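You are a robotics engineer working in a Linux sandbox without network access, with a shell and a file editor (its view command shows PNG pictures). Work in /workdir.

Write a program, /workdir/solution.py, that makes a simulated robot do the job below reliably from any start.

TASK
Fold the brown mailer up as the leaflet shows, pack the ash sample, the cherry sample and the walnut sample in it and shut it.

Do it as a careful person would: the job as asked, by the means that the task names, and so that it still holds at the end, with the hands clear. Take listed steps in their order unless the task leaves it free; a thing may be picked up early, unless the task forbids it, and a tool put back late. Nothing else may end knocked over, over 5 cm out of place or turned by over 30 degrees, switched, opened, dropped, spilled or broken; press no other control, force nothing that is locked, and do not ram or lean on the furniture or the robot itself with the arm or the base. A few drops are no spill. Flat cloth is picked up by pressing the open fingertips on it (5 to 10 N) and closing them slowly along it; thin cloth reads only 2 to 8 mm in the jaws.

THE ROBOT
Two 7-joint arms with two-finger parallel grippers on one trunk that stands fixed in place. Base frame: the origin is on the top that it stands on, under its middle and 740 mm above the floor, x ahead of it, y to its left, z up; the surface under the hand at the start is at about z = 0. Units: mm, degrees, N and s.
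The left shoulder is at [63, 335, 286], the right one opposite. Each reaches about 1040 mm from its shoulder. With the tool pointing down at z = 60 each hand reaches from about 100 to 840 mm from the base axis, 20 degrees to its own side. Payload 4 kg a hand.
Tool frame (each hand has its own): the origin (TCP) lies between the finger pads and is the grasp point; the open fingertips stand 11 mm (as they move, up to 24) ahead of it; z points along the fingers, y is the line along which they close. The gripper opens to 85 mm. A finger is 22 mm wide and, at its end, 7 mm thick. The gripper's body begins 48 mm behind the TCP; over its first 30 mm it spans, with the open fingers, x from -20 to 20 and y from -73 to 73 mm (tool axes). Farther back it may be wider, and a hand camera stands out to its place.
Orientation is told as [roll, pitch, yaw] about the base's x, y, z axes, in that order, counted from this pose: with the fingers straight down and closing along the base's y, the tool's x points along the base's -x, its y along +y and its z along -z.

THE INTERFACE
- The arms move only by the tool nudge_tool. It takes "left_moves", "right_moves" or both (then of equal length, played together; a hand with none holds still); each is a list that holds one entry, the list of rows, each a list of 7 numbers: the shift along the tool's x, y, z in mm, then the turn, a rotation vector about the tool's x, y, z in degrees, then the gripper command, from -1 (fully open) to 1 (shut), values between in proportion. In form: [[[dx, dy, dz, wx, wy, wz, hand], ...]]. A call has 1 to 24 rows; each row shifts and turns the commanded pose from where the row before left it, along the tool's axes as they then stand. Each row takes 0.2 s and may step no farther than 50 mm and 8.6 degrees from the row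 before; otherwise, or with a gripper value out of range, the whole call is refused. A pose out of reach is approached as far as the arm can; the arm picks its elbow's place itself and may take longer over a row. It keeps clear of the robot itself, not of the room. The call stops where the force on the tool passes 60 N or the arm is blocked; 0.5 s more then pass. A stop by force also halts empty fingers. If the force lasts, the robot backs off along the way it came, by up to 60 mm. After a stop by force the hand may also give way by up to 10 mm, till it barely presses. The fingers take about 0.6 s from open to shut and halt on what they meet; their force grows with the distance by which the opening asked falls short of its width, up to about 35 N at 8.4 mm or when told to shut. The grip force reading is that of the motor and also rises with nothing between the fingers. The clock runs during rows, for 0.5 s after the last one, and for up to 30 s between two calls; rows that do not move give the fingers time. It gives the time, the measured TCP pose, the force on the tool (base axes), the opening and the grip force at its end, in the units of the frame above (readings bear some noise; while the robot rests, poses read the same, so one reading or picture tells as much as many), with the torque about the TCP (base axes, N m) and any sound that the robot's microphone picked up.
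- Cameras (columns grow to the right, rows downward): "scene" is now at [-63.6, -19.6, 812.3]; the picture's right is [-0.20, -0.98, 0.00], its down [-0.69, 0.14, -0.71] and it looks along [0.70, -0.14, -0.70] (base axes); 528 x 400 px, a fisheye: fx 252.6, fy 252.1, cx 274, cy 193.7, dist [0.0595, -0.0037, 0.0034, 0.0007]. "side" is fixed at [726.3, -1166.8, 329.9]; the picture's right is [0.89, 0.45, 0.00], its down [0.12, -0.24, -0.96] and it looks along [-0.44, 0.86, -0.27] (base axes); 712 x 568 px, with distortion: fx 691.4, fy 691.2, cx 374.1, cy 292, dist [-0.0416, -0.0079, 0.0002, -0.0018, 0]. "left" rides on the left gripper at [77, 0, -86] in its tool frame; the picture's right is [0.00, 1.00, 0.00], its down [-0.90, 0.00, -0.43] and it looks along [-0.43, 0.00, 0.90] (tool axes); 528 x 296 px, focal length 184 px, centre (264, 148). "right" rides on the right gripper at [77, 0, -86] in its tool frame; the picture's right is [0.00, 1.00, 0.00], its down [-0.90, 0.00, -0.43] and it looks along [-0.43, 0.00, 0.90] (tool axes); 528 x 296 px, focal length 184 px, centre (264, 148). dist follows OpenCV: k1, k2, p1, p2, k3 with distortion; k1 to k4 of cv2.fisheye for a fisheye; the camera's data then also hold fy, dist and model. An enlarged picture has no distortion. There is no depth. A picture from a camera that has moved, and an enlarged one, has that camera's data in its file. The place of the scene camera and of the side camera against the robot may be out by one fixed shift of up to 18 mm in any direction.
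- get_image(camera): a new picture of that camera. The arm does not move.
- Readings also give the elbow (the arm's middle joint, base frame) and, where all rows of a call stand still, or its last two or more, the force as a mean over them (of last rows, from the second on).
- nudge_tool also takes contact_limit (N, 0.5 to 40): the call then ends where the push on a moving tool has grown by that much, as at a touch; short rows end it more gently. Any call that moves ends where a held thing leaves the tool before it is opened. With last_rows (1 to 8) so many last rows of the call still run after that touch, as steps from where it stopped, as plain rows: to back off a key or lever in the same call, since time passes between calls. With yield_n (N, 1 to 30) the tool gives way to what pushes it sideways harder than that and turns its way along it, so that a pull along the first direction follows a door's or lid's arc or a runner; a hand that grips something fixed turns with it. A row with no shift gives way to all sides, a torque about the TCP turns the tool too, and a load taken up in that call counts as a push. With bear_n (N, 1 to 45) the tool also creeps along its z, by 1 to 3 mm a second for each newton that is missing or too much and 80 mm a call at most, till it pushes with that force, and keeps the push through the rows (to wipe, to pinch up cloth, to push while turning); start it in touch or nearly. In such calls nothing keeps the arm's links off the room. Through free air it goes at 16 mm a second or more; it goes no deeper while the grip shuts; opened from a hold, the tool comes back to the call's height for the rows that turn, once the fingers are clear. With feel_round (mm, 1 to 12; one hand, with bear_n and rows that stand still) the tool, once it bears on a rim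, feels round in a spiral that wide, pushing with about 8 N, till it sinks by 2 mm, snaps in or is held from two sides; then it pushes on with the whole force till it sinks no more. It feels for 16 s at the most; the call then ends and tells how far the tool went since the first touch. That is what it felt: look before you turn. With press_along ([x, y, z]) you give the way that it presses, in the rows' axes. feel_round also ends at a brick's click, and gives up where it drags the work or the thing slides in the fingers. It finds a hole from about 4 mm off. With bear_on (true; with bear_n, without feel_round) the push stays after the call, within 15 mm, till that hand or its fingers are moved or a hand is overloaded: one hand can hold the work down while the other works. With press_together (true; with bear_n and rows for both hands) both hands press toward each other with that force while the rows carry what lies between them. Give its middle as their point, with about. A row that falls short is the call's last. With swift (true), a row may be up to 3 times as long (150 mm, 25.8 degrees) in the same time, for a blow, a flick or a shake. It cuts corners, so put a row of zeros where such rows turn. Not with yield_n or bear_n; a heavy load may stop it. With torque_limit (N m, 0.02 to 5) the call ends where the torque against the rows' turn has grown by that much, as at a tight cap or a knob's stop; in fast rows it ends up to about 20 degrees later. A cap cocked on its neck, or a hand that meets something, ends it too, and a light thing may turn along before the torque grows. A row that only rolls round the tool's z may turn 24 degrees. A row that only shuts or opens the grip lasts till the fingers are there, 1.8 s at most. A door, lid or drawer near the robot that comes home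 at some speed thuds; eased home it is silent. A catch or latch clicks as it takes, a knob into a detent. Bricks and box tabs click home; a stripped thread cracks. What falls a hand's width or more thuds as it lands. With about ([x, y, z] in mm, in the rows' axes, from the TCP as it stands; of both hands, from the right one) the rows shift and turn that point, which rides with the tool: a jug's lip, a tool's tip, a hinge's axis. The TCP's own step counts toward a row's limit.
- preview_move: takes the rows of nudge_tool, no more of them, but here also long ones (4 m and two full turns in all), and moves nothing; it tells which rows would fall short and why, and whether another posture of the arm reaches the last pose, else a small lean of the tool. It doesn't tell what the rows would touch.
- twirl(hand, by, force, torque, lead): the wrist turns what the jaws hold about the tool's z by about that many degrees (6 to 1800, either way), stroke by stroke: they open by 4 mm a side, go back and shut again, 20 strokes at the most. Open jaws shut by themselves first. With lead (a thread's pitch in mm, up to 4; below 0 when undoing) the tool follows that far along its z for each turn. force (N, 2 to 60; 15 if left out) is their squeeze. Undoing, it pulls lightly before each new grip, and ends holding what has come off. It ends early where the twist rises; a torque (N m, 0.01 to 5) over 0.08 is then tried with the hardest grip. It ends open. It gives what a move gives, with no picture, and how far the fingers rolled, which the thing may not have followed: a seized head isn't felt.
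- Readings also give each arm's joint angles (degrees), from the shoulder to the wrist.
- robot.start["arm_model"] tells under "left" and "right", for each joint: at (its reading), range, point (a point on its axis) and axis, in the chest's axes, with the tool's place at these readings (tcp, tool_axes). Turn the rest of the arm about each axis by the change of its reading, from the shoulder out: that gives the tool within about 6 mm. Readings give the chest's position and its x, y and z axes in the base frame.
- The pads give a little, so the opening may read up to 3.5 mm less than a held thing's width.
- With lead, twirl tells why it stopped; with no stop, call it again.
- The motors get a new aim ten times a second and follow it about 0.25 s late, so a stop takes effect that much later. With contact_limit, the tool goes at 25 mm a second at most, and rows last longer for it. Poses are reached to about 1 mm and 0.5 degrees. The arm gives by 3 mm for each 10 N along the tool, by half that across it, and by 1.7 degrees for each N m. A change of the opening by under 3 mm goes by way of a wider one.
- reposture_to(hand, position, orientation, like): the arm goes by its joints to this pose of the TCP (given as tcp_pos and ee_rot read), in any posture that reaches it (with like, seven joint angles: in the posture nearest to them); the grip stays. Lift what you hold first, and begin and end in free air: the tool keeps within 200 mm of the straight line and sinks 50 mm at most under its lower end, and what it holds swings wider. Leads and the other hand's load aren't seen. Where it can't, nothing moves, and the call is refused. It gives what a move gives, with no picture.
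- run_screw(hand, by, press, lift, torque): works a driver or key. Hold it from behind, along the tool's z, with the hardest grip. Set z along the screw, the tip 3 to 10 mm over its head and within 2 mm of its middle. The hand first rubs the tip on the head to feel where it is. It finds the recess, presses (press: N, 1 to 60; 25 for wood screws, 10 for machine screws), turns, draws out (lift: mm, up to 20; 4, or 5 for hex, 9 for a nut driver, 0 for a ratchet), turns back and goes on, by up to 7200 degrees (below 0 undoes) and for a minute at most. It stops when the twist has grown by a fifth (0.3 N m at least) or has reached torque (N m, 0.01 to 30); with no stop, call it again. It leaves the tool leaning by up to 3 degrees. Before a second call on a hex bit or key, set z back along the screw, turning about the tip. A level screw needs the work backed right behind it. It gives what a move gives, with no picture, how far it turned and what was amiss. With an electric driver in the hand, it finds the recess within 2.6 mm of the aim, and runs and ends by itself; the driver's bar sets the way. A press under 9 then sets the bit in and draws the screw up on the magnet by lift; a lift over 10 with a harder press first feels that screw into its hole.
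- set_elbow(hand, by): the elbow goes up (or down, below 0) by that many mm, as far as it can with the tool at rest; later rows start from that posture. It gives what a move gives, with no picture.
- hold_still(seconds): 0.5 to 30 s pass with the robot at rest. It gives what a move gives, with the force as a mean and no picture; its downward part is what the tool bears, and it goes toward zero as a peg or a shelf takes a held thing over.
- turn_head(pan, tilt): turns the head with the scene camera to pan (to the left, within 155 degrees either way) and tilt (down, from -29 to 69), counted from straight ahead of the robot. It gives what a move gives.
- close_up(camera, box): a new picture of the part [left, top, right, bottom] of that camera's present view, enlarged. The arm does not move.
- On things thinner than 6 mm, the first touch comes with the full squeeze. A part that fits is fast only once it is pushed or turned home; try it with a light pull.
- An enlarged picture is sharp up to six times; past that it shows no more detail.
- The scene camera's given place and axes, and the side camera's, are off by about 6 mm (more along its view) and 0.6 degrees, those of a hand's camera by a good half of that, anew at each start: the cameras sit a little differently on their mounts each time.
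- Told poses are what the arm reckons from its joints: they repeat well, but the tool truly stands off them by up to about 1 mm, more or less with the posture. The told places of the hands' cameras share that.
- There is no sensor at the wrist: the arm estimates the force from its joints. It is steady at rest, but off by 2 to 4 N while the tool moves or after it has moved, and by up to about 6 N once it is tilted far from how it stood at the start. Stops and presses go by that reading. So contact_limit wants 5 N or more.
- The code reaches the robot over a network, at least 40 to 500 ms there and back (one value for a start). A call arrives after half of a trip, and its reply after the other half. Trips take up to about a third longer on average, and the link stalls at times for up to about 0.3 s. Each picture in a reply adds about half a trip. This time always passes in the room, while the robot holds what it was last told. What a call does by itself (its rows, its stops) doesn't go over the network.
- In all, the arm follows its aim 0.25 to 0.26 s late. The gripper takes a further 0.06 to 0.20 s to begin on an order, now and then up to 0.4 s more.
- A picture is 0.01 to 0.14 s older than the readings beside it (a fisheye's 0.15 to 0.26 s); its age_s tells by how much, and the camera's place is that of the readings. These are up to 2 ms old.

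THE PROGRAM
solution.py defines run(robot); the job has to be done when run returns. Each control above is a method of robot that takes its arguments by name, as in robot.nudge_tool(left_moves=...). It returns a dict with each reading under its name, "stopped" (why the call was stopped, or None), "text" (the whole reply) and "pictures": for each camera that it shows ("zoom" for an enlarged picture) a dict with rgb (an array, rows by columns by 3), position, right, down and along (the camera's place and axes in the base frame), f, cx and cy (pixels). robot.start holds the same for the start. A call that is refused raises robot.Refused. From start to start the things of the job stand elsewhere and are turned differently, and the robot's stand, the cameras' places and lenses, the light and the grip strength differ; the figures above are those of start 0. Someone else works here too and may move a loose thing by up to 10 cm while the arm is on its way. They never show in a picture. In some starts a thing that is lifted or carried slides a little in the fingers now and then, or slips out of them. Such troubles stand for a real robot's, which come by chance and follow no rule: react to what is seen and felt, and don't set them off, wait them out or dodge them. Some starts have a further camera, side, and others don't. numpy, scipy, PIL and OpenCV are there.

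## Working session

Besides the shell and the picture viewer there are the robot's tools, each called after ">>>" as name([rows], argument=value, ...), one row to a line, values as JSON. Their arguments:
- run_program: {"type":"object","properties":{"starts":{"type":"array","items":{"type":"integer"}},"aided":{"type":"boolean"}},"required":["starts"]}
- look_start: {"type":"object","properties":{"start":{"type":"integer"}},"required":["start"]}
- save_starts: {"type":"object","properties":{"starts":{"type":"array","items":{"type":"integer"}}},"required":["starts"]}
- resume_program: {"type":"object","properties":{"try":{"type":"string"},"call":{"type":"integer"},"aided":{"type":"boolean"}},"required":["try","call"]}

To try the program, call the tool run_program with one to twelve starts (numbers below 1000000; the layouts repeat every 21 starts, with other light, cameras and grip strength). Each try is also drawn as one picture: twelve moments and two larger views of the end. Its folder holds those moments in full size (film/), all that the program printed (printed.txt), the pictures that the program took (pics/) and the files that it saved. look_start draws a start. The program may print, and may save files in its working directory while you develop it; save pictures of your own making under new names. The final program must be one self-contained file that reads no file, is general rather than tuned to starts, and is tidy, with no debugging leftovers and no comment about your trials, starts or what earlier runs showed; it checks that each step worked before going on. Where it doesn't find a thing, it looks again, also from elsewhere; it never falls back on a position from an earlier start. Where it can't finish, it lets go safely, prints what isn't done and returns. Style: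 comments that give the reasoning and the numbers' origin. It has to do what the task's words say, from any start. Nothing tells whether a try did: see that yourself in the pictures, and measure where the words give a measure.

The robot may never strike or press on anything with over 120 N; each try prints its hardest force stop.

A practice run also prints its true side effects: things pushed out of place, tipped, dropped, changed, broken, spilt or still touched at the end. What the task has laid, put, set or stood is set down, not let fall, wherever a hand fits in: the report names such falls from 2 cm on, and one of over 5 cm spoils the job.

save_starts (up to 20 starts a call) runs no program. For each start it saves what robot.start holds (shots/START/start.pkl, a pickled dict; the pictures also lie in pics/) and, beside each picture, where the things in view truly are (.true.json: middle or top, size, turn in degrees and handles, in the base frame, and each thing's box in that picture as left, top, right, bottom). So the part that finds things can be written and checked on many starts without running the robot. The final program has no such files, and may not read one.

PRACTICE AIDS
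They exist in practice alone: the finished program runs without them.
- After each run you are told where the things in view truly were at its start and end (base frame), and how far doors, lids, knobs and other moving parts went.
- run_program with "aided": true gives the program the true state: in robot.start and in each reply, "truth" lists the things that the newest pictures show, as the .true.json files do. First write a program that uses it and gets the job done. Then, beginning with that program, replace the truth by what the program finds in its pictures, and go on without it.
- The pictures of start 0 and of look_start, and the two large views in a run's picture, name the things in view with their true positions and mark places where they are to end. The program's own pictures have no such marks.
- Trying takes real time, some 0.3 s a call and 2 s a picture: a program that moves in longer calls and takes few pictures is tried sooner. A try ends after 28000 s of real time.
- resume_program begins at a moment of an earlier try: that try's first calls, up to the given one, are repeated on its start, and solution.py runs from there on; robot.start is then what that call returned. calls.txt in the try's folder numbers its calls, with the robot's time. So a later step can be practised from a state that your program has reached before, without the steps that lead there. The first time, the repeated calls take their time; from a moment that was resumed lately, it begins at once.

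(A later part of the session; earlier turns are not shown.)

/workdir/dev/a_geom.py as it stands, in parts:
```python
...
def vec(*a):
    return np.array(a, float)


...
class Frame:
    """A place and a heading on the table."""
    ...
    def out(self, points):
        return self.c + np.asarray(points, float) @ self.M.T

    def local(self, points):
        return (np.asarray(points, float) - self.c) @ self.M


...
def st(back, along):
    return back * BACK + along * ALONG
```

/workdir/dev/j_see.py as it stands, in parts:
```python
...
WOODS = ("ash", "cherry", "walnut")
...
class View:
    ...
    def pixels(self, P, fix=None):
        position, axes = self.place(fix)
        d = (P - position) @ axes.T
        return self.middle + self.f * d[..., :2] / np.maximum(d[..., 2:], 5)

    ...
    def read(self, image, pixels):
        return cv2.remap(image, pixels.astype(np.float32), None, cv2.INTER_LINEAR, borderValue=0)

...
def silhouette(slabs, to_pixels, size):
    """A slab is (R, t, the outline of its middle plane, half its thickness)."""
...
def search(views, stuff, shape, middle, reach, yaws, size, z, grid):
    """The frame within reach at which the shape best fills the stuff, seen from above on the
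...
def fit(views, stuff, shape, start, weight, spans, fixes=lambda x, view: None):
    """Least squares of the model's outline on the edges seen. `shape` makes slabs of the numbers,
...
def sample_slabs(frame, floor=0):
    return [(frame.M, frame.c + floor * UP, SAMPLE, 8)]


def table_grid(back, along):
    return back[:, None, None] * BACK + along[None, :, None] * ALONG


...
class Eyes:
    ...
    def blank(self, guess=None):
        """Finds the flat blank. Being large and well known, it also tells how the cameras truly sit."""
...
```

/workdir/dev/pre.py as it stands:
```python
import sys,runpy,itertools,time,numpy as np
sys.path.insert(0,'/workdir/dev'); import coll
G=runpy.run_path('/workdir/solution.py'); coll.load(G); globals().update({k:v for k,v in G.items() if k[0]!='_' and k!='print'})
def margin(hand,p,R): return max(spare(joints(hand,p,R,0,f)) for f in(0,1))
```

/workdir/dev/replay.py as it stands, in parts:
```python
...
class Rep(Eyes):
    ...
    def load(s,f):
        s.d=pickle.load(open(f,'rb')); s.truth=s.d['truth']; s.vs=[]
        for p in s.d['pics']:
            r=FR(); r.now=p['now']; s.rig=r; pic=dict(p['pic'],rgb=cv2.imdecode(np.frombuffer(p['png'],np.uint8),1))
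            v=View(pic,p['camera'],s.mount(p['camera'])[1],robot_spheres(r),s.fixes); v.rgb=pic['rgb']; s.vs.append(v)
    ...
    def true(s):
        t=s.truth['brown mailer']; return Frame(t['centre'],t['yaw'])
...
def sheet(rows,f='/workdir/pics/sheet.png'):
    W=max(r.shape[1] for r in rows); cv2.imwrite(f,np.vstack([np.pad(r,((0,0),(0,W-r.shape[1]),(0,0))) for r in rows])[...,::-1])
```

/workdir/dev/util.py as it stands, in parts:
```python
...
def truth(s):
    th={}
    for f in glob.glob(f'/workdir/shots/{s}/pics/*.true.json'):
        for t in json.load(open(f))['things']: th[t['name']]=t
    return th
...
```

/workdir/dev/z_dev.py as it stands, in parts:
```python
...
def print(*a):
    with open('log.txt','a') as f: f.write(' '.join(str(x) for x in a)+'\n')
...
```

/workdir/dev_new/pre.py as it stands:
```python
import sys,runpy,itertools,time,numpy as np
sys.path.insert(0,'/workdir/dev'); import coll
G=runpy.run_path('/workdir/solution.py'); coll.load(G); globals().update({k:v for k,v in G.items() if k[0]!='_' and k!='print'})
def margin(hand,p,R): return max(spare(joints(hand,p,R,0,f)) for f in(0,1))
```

View /workdir/pics/sheet.png

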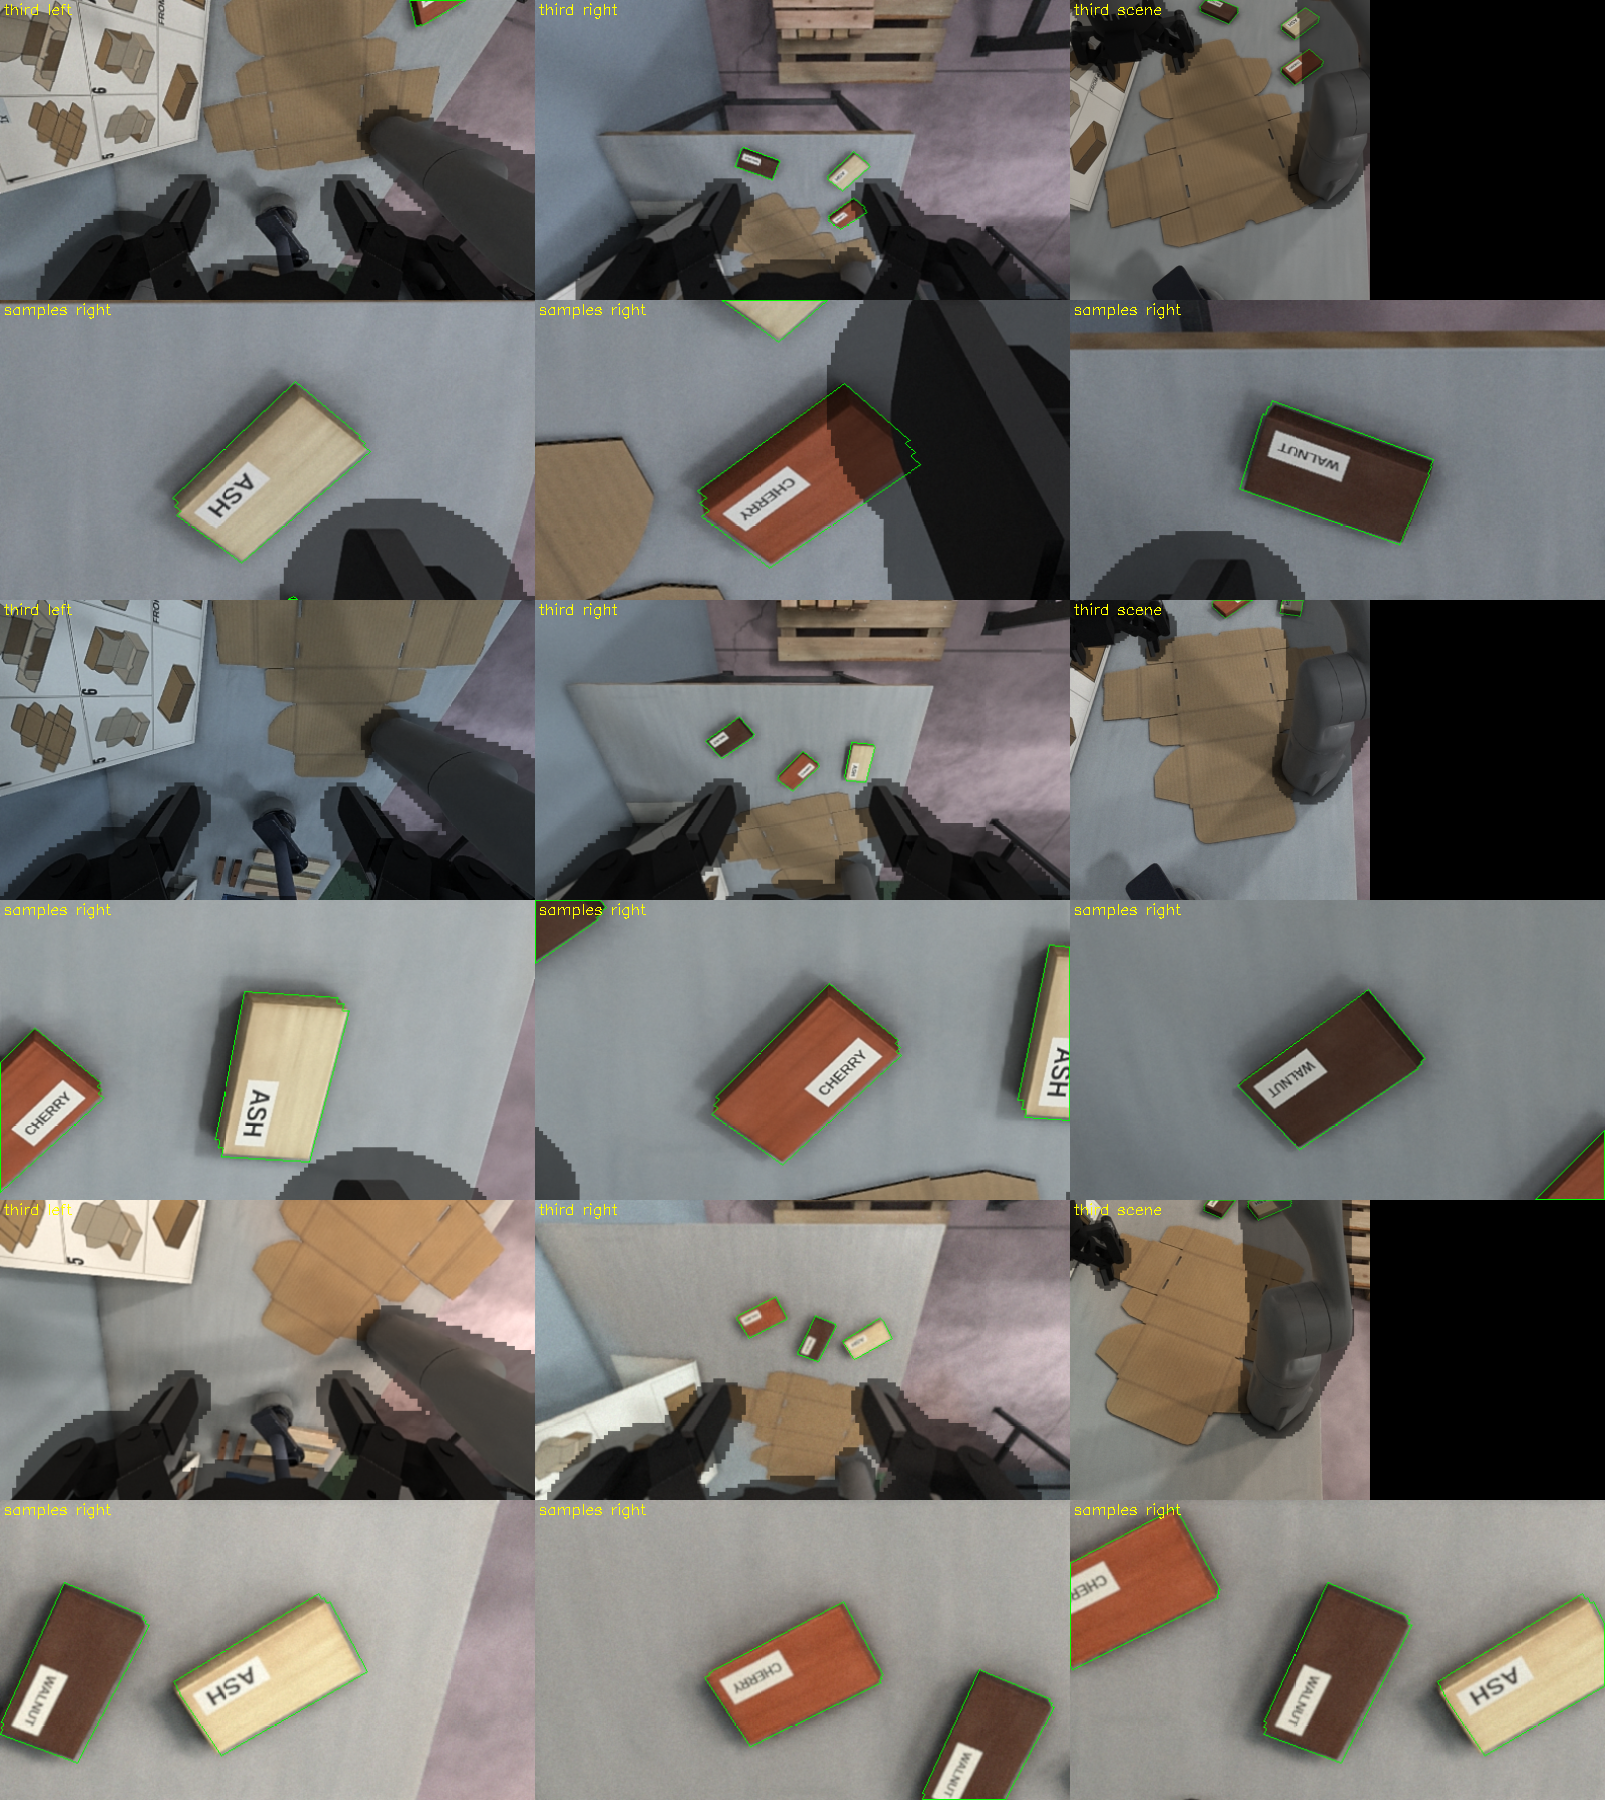

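```bash
cd /workdir && cat > dev/t3.py <<'E'
exec(open('/workdir/dev/replay.py').read())
def locate(views,name,middle,reach,floor=0,grid=2):
    shape=lambda F:sample_slabs(F,floor)
    S,sure=search(views,name,shape,middle,reach,range(0,180,6),55,floor+16,grid)
    x,_,share,count=fit(views,name if floor else 'card',lambda x:shape(Frame(x,x[2])),np.r_[S.c[:2],S.yaw],np.diag(vec(6,6,10)**-2),(7,4,2.5))
    return S,Frame(x,x[2]),sure,share,count
def err(S,t):
    T=Frame(t['centre'],t['yaw']); d=T.local(S.c); return f"{d[0]:5.1f} {d[1]:5.1f} {(S.yaw-T.yaw+90)%180-90:5.1f}"
rows=[]
for run in sorted(glob.glob('runs/051_start*')+glob.glob('runs/048_start*')):
    e=Rep(); al=[]; print(run); npk=0
    for f in sorted(glob.glob(run+'/v*.pkl')):
        tag=os.path.basename(f)[4:-4]
        if not(tag in('first','second','third','parked','stroke','station','packed') or tag.startswith('sample_')): continue
        e.load(f)
        if tag in('first','second','third','parked','stroke','station'): e.blank(e.true() if e.B else None)
        if tag in('second','third'): al+=[v for v in e.vs if v.camera=='right']
        if tag=='third':
            for n in WOODS:
                t0=time.time(); S,F,sure,share,count=locate(al,n,st(0,700),280,0,4); t=e.truth[n+' sample']
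                print(f'  far {n:7s}',err(S,t),'|',err(F,t),f'{sure:.2f} {share:.2f} {count} {time.time()-t0:.1f}s')
            im=[]
        if tag=='first':
            P=table_grid(np.arange(340,100,-1.5),np.arange(100,800,1.5))
            rows.append(np.hstack([cv2.remap(v.rgb,v.pixels(P).astype(np.float32),None,1) for v in e.vs]))
        if tag.startswith('sample_'):
            n=tag[7:]; t=e.truth[n+' sample']; t0=time.time(); S,F,sure,share,count=locate(e.vs,n,vec(*t['centre'])*[1,1,0]+vec(20,-30,0),130)
            print(f'  near {n:6s}',err(S,t),'|',err(F,t),f'{sure:.2f} {share:.2f} {count} {time.time()-t0:.1f}s')
        if tag=='packed':
            npk+=1
            for n in WOODS:
                t=e.truth[n+' sample']; S,F,sure,share,count=locate(e.vs[-1:],n,e.true().c,80,3)
                print(f'  box{npk} {n:6s}',err(S,t),'|',err(F,t),f'{sure:.2f} {share:.2f} {count}')
sheet(rows[:10])
E
timeout 500 python3 dev/t3.py
```

```text
runs/048_start1
  far ash      -1.6   3.8   1.0 |   0.5   0.7   0.3 0.81 1.00 36 0.1s
  far cherry   -3.4   7.1  17.0 |  -0.5  -0.0   0.2 0.70 1.00 72 0.1s
  far walnut    5.7  -1.1  -5.0 |  -0.3   0.3  -0.6 0.80 1.00 72 0.1s
  near cherry   1.8  -0.8  -1.0 |  -0.0  -0.8  -0.0 0.89 1.00 36 0.0s
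  near cherry   1.4  -1.4  -3.0 |   0.8  -0.9  -0.1 0.83 1.00 36 0.0s
  near walnut  -1.5   1.3   1.0 |  -0.7   0.7  -0.4 0.84 1.00 36 0.0s
  near walnut  -1.5   1.4  -1.0 |  -0.2   0.2  -0.3 0.84 1.00 36 0.0s
runs/048_start13
  far ash       2.8   4.1  -5.0 |   1.0   0.6  -0.3 0.80 1.00 68 0.1s
  far cherry   -3.1   0.4  -6.0 |  -0.3   0.8  -0.4 0.66 1.00 72 0.1s
  far walnut   -2.9  -2.8   1.0 |  -1.3  -1.1  -0.4 0.79 1.00 61 0.1s
  near cherry  -2.0  -0.4   0.0 |  -0.2   1.1  -0.3 0.83 1.00 36 0.0s
  near cherry   0.0   0.0  -3.0 |   0.0  -0.9  -0.1 0.81 1.00 36 0.0s
  near ash      1.9   0.7   1.0 |   0.7  -0.4   0.4 0.85 1.00 36 0.0s
  near ash      0.0   0.0  -3.0 |   0.4  -0.7  -0.1 0.84 1.00 36 0.0s
runs/048_start15
  far ash      -0.5  -2.2   1.0 |  -0.0  -0.8  -0.2 0.84 1.00 72 0.1s
  far cherry   -4.6   8.2  27.0 |  -1.9   9.6  17.2 0.62 0.36 26 0.1s
  far walnut   -2.3   1.6  -7.0 |   0.8  -1.5  -1.4 0.62 0.81 58 0.1s
  near ash      0.0   0.0   1.0 |  -0.9  -0.4  -0.0 0.90 1.00 36 0.0s
  near ash      0.0   0.0  -3.0 |  -0.4   0.2  -0.1 0.85 1.00 36 0.0s
  near cherry   0.0   0.0   3.0 |   0.2   0.4   0.4 0.84 1.00 36 0.0s
  near cherry   1.4  -1.4   3.0 |   0.2  -0.6   0.1 0.86 1.00 36 0.0s
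  near walnut  -2.0  -0.4  -1.0 |   0.3  -0.7  -0.3 0.86 1.00 36 0.0s
  near walnut  -1.4   1.4  -3.0 |   0.4   0.3  -0.4 0.81 1.00 36 0.0s
runs/048_start2
  far ash       0.8  -2.1   1.0 |   2.0  -0.1   0.3 0.80 1.00 70 0.1s
  far cherry   -5.9   3.1  35.0 |  -5.2   5.4  37.7 0.57 0.19 11 0.1s
  far walnut   -3.0   3.4  20.0 |   0.1   1.5   0.8 0.62 0.72 52 0.1s
runs/048_start4
  far ash      -0.8  -2.8  -1.0 |  -2.1  -0.9  -0.2 0.81 0.95 58 0.1s
  far cherry   -7.3  10.6  26.0 |  -5.9  12.4  22.8 0.63 0.29 21 0.1s
  far walnut    0.2   2.2  -3.0 |   1.3  -0.3  -0.7 0.71 0.96 68 0.1s
  near walnut   0.7  -1.9  -3.0 |   1.1  -1.5  -0.1 0.84 1.00 36 0.0s
  near walnut  -1.4  -1.4  -3.0 |  -0.2  -1.5  -0.5 0.82 1.00 36 0.0s
runs/048_start9
  far ash      -1.4  -0.5   6.0 |  -0.5   0.3  -0.4 0.83 1.00 72 0.1s
  far cherry   -4.4  -4.1   1.0 |  -0.5  -1.0  -0.0 0.74 1.00 72 0.1s
  far walnut   -4.0   3.2  -1.0 |  -0.0  -0.2  -0.8 0.70 0.93 67 0.1s
  near ash     -0.8  -1.8   0.0 |   0.2  -0.8  -0.0 0.90 1.00 36 0.0s
  near ash     -1.4  -1.4  -3.0 |  -0.4  -0.7  -0.2 0.85 1.00 36 0.0s
  near walnut   0.0   0.0  -1.0 |  -0.0   0.0  -0.4 0.80 1.00 36 0.0s
  near walnut   1.4  -1.4  -3.0 |  -0.4  -0.4  -0.3 0.81 1.00 36 0.0s
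runs/051_start10
  far ash       1.8   1.4  -2.0 |   1.8   0.0  -1.2 0.85 0.94 59 0.1s
  far cherry   -1.0   2.9 -11.0 |   0.3  -0.3  -1.0 0.60 1.00 72 0.1s
  far walnut   -1.3   4.8  20.0 |   1.3  -2.2  -1.1 0.62 0.76 55 0.1s
  near ash     -2.0  -0.3  -2.0 |   0.6  -0.6  -0.6 0.89 1.00 36 0.0s
  near ash      0.0   0.0  -3.0 |  -0.9  -0.3  -0.6 0.87 0.94 34 0.0s
  near walnut  -0.7  -1.9   2.0 |   0.5  -1.5  -1.2 0.86 0.97 35 0.0s
  near walnut  -1.4  -1.4  -3.0 |  -0.4  -1.5  -0.8 0.82 0.94 34 0.0s
  near cherry   0.0   0.0  -5.0 |   0.3   0.1  -0.2 0.82 1.00 36 0.0s
  near cherry  -2.8   0.0  -3.0 |  -1.4  -0.7   0.1 0.70 1.00 36 0.0s
runs/051_start16
  far ash      -0.3   1.0  -2.0 |  -0.0   0.8  -0.6 0.86 1.00 72 0.1s
  far cherry    2.5  -5.6  -8.0 |  -0.3  -1.6  -0.3 0.67 0.99 71 0.1s
  far walnut    5.5   2.4  -6.0 |   1.9  -1.0  -1.1 0.60 0.67 48 0.1s
  near ash      0.0   0.0  -2.0 |   0.2   0.8  -0.1 0.89 1.00 36 0.0s
  near ash      0.0   0.0  -3.0 |   0.6   0.6  -0.5 0.86 1.00 36 0.0s
  near walnut  -1.8  -0.8   0.0 |   0.7  -1.0   0.6 0.76 0.81 29 0.0s
  near walnut   2.8  -0.0   3.0 |   0.5  -0.3  -0.1 0.82 0.86 31 0.0s
  near ash      0.0   0.0  -3.0 |   0.8   0.1  -0.3 0.86 1.00 36 0.0s
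  box1 ash    115.4 -22.8 -89.0 | 115.4 -22.8 -89.0 0.23 0.00 0
  box1 cherry -121.1 -378.4  64.0 | -121.1 -378.4  64.0 0.24 0.00 0
  box1 walnut -117.4 -332.3  75.0 | -117.4 -332.3  75.0 0.24 0.00 0
  near cherry   0.0   0.0  -2.0 |  -0.4  -0.2  -0.3 0.68 1.00 36 0.0s
  box2 ash    115.4 -22.8 -89.0 | 115.4 -22.8 -89.0 0.23 0.00 0
  box2 cherry   0.9  -0.5   1.0 |   0.5   0.2   0.2 0.87 0.94 34
  box2 walnut   8.5 -231.9  -9.0 |  10.2 -222.7 -11.2 0.11 0.31 11
  near walnut  -1.4   1.4   3.0 |  -0.6   0.1  -0.1 0.65 1.00 36 0.0s
  box3 ash    115.2 -27.3 -89.0 | 115.2 -27.3 -89.0 0.22 0.00 0
  box3 cherry  -0.5  -0.9   1.0 |   0.2   0.7   0.1 0.86 0.92 33
  box3 walnut   7.1   8.7   1.0 |   8.3  10.4   0.5 0.57 0.44 16
runs/051_start2
  far ash       0.8  -2.1   1.0 |   1.9  -0.1   0.4 0.78 1.00 71 0.1s
  far cherry   -1.9   3.1  35.0 |  -4.0   5.1  31.8 0.56 0.20 12 0.1s
  far walnut   -3.0   3.4  20.0 |  -0.0   1.5   0.4 0.62 0.86 62 0.1s
  near ash      0.0   0.0   1.0 |   1.6   0.1   0.6 0.88 1.00 36 0.0s
  near ash      0.0   0.0   3.0 |  -0.6  -0.7   0.1 0.85 1.00 36 0.0s
  near cherry   0.0   0.0   5.0 |   1.2   0.1   0.9 0.80 1.00 36 0.0s
  near cherry  -1.4  -1.4   3.0 |   0.3  -1.0   0.6 0.85 1.00 36 0.0s
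  near walnut   0.0   0.0   2.0 |  -1.4   0.9   0.3 0.79 0.94 34 0.0s
  near walnut   1.4   1.4   3.0 |  -0.4   1.3   0.5 0.86 1.00 36 0.0s
runs/051_start4
  far ash      -0.8  -2.8  -7.0 |  -2.8  -1.0  -0.3 0.81 1.00 61 0.1s
  far cherry   -7.3  10.6  26.0 |  -6.1  12.4  23.5 0.63 0.28 20 0.1s
  far walnut    0.2   2.2  -3.0 |   1.8  -0.6  -1.2 0.70 1.00 70 0.1s
  near walnut   0.0   0.0  -3.0 |   0.9  -1.0  -0.1 0.84 1.00 36 0.0s
  near walnut   0.0   0.0  -3.0 |   0.5  -0.4  -0.3 0.82 0.92 33 0.0s
runs/051_start6
  far ash       3.5   2.5   2.0 |   1.7   1.0   0.1 0.79 0.98 49 0.1s
  far cherry   -7.5   4.9  29.0 |  -4.6   9.5  22.2 0.60 0.25 18 0.1s
  far walnut   -3.0  11.8  29.0 |  -3.4  11.4  28.0 0.58 0.21 15 0.1s
  near cherry   2.0  -0.2   5.0 |   0.6   0.2  -0.1 0.80 1.00 36 0.0s
  near cherry   0.0   0.0  -3.0 |   0.8  -0.0  -0.1 0.79 1.00 36 0.0s
runs/051_start9
  far ash      -1.4  -0.5   6.0 |  -0.7   0.3  -0.4 0.83 1.00 72 0.1s
  far cherry   -4.4  -4.1   1.0 |  -0.5  -0.9  -0.1 0.74 1.00 72 0.1s
  far walnut   -4.0   3.2  -1.0 |   0.2  -0.4  -0.5 0.70 0.93 67 0.1s
  near ash     -0.8  -1.8   0.0 |   0.3  -0.8  -0.1 0.90 1.00 36 0.0s
  near ash     -1.4  -1.4  -3.0 |  -0.1  -0.7   0.1 0.84 1.00 36 0.0s
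  near walnut   0.0   0.0  -1.0 |   0.1  -0.4  -0.5 0.81 1.00 36 0.0s
  near walnut  -1.4  -1.4  -3.0 |  -1.5  -1.1  -0.4 0.81 1.00 36 0.0s
  near ash     -1.4  -1.4  -3.0 |   0.0  -1.2  -0.0 0.86 1.00 36 0.0s
  box1 ash    115.0 -21.5 -89.0 | 115.0 -21.5 -89.0 0.30 0.00 0
  box1 cherry -243.1 -397.6  73.0 | -243.1 -397.6  73.0 0.31 0.00 0
  box1 walnut -14.8 422.1 -15.0 | -13.3 426.0 -18.8 0.17 0.14 5
  near cherry   0.0   0.0   1.0 |  -0.1  -0.0   0.3 0.74 1.00 36 0.0s
  box2 ash    115.0 -21.5 -89.0 | 115.0 -21.5 -89.0 0.29 0.00 0
  box2 cherry   0.0   0.0   1.0 |   0.8   1.1  -0.0 0.82 0.83 30
  box2 walnut -12.0 422.1 -15.0 |  -8.5 425.2 -21.0 0.15 0.17 6
  near walnut   0.0   0.0  -3.0 |  -1.2  -0.4  -0.3 0.81 1.00 36 0.0s
  box3 ash    114.5 -22.3 -89.0 | 114.5 -22.3 -89.0 0.29 0.00 0
  box3 cherry   0.0   0.0   1.0 |   0.5   0.6   0.1 0.82 0.83 30
  box3 walnut  -4.1  -1.2   1.0 |  -0.7  -4.2   0.6 0.66 0.47 17
```

View /workdir/pics/sheet.png

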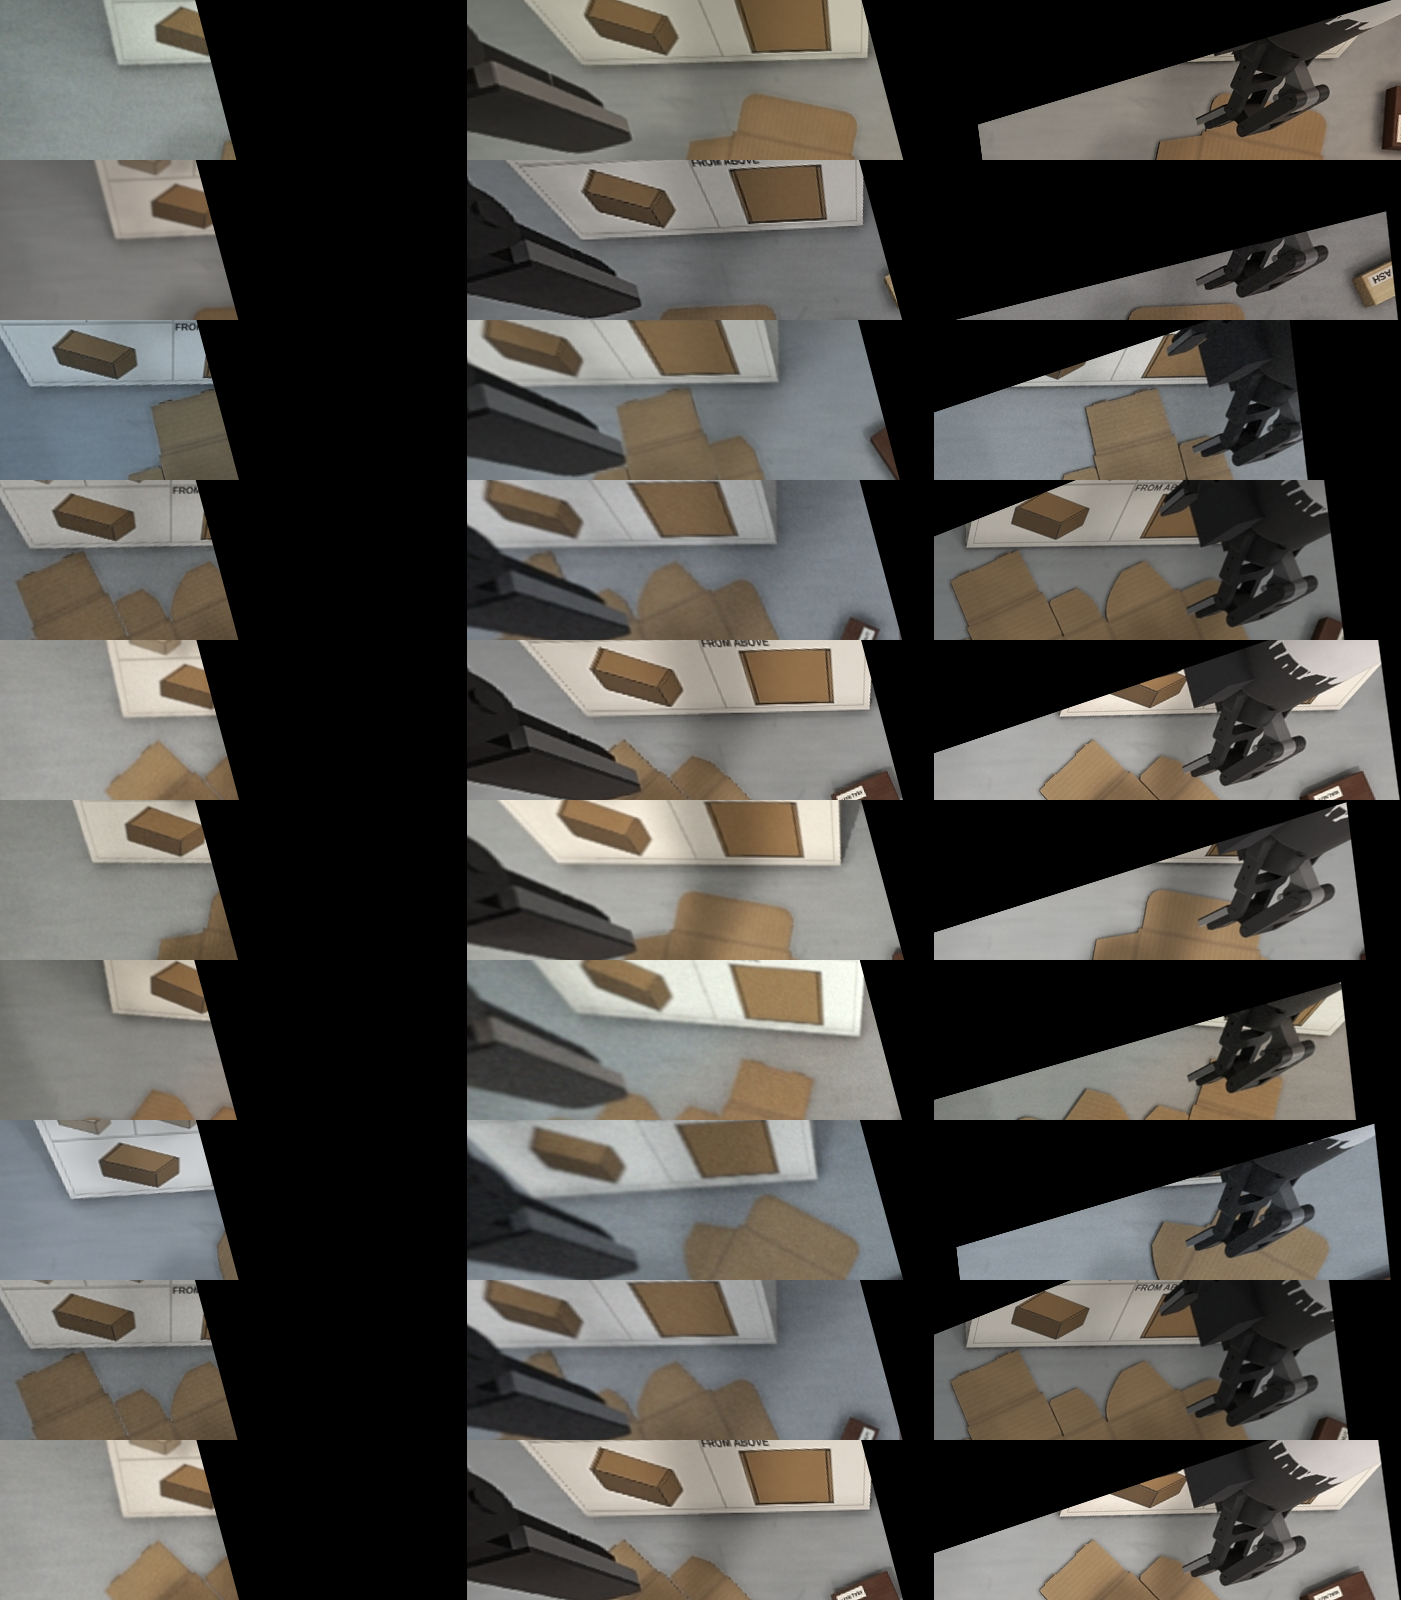

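```bash
cd /workdir && cat > dev/t4.py <<'E'
exec(open('/workdir/dev/replay.py').read())
rows=[]
for run in ('runs/051_start9','runs/051_start16'):
    e=Rep()
    for f in sorted(glob.glob(run+'/v*.pkl')):
        tag=os.path.basename(f)[4:-4]
        if not(tag in('first','second','third','parked','stroke','station','packed')): continue
        e.load(f)
        if tag!='packed': e.blank(e.true() if e.B else None); continue
        v=e.vs[-1]; B=e.true()
        m=np.zeros(v.size[::-1],np.uint8)
        rimp=B.out([(-92,-62,70),(92,-62,70),(92,62,70),(-92,62,70)]); cv2.fillConvexPoly(m,v.pixels(rimp).astype(np.int32),1); m=(m>0)&(v.seen>.5)
        print(run,tag,'inside median',np.median(v.tint[m],0).round(2).tolist())
        for n in WOODS:
            t=e.truth[n+' sample']; k=silhouette(sample_slabs(Frame(t['centre'],t['yaw']),3),v.pixels,v.size)>0
            if (k&m).sum()>500: print('   ',n,np.median(v.tint[k&m],0).round(2).tolist())
        u,w=np.meshgrid(np.arange(-90,90,2.),np.arange(-58,58,2.)); px=v.pixels(B.out(np.dstack([u,w,u*0+3]))); print('    floor',np.median(v.read(v.tint,px).reshape(-1,3),0).round(2).tolist())
        ch=[np.clip((v.tint[...,i]-a)/b*255,0,255).astype(np.uint8) for i,a,b in((0,0,.7),(1,0,.7),(2,-2.2,2.4))]
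        rows.append(cv2.resize(np.hstack([v.rgb]+[np.dstack([c]*3) for c in ch]),None,fx=.6,fy=.6))
sheet(rows)
E
timeout 500 python3 dev/t4.py
```

```text
runs/051_start9 packed inside median [0.23999999463558197, 0.3400000035762787, -1.100000023841858]
    ash [0.12999999523162842, 0.25, -0.6000000238418579]
    floor [0.2199999988079071, 0.3199999928474426, -0.949999988079071]
runs/051_start9 packed inside median [0.25999999046325684, 0.3499999940395355, -1.1399999856948853]
    ash [0.12999999523162842, 0.25, -0.5899999737739563]
    cherry [0.6299999952316284, 0.3799999952316284, -1.0399999618530273]
    floor [0.23000000417232513, 0.3199999928474426, -0.9599999785423279]
runs/051_start9 packed inside median [0.27000001072883606, 0.3499999940395355, -1.2400000095367432]
    ash [0.12999999523162842, 0.25, -0.6100000143051147]
    cherry [0.6299999952316284, 0.3799999952316284, -1.0700000524520874]
    walnut [0.3499999940395355, 0.2199999988079071, -1.4700000286102295]
    floor [0.3100000023841858, 0.27000001072883606, -1.2200000286102295]
runs/051_start16 packed inside median [0.23999999463558197, 0.33000001311302185, -0.9200000166893005]
    ash [0.14000000059604645, 0.23999999463558197, -0.15000000596046448]
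    floor [0.2199999988079071, 0.28999999165534973, -0.7300000190734863]
runs/051_start16 packed inside median [0.25, 0.3400000035762787, -0.9200000166893005]
    ash [0.14000000059604645, 0.25, -0.14000000059604645]
    cherry [0.6200000047683716, 0.3700000047683716, -0.8999999761581421]
    floor [0.2199999988079071, 0.30000001192092896, -0.75]
runs/051_start16 packed inside median [0.27000001072883606, 0.33000001311302185, -1.0199999809265137]
    ash [0.14000000059604645, 0.23999999463558197, -0.18000000715255737]
    cherry [0.6299999952316284, 0.3700000047683716, -1.0]
    walnut [0.3499999940395355, 0.18000000715255737, -0.9599999785423279]
    floor [0.30000001192092896, 0.25999999046325684, -0.949999988079071]
```

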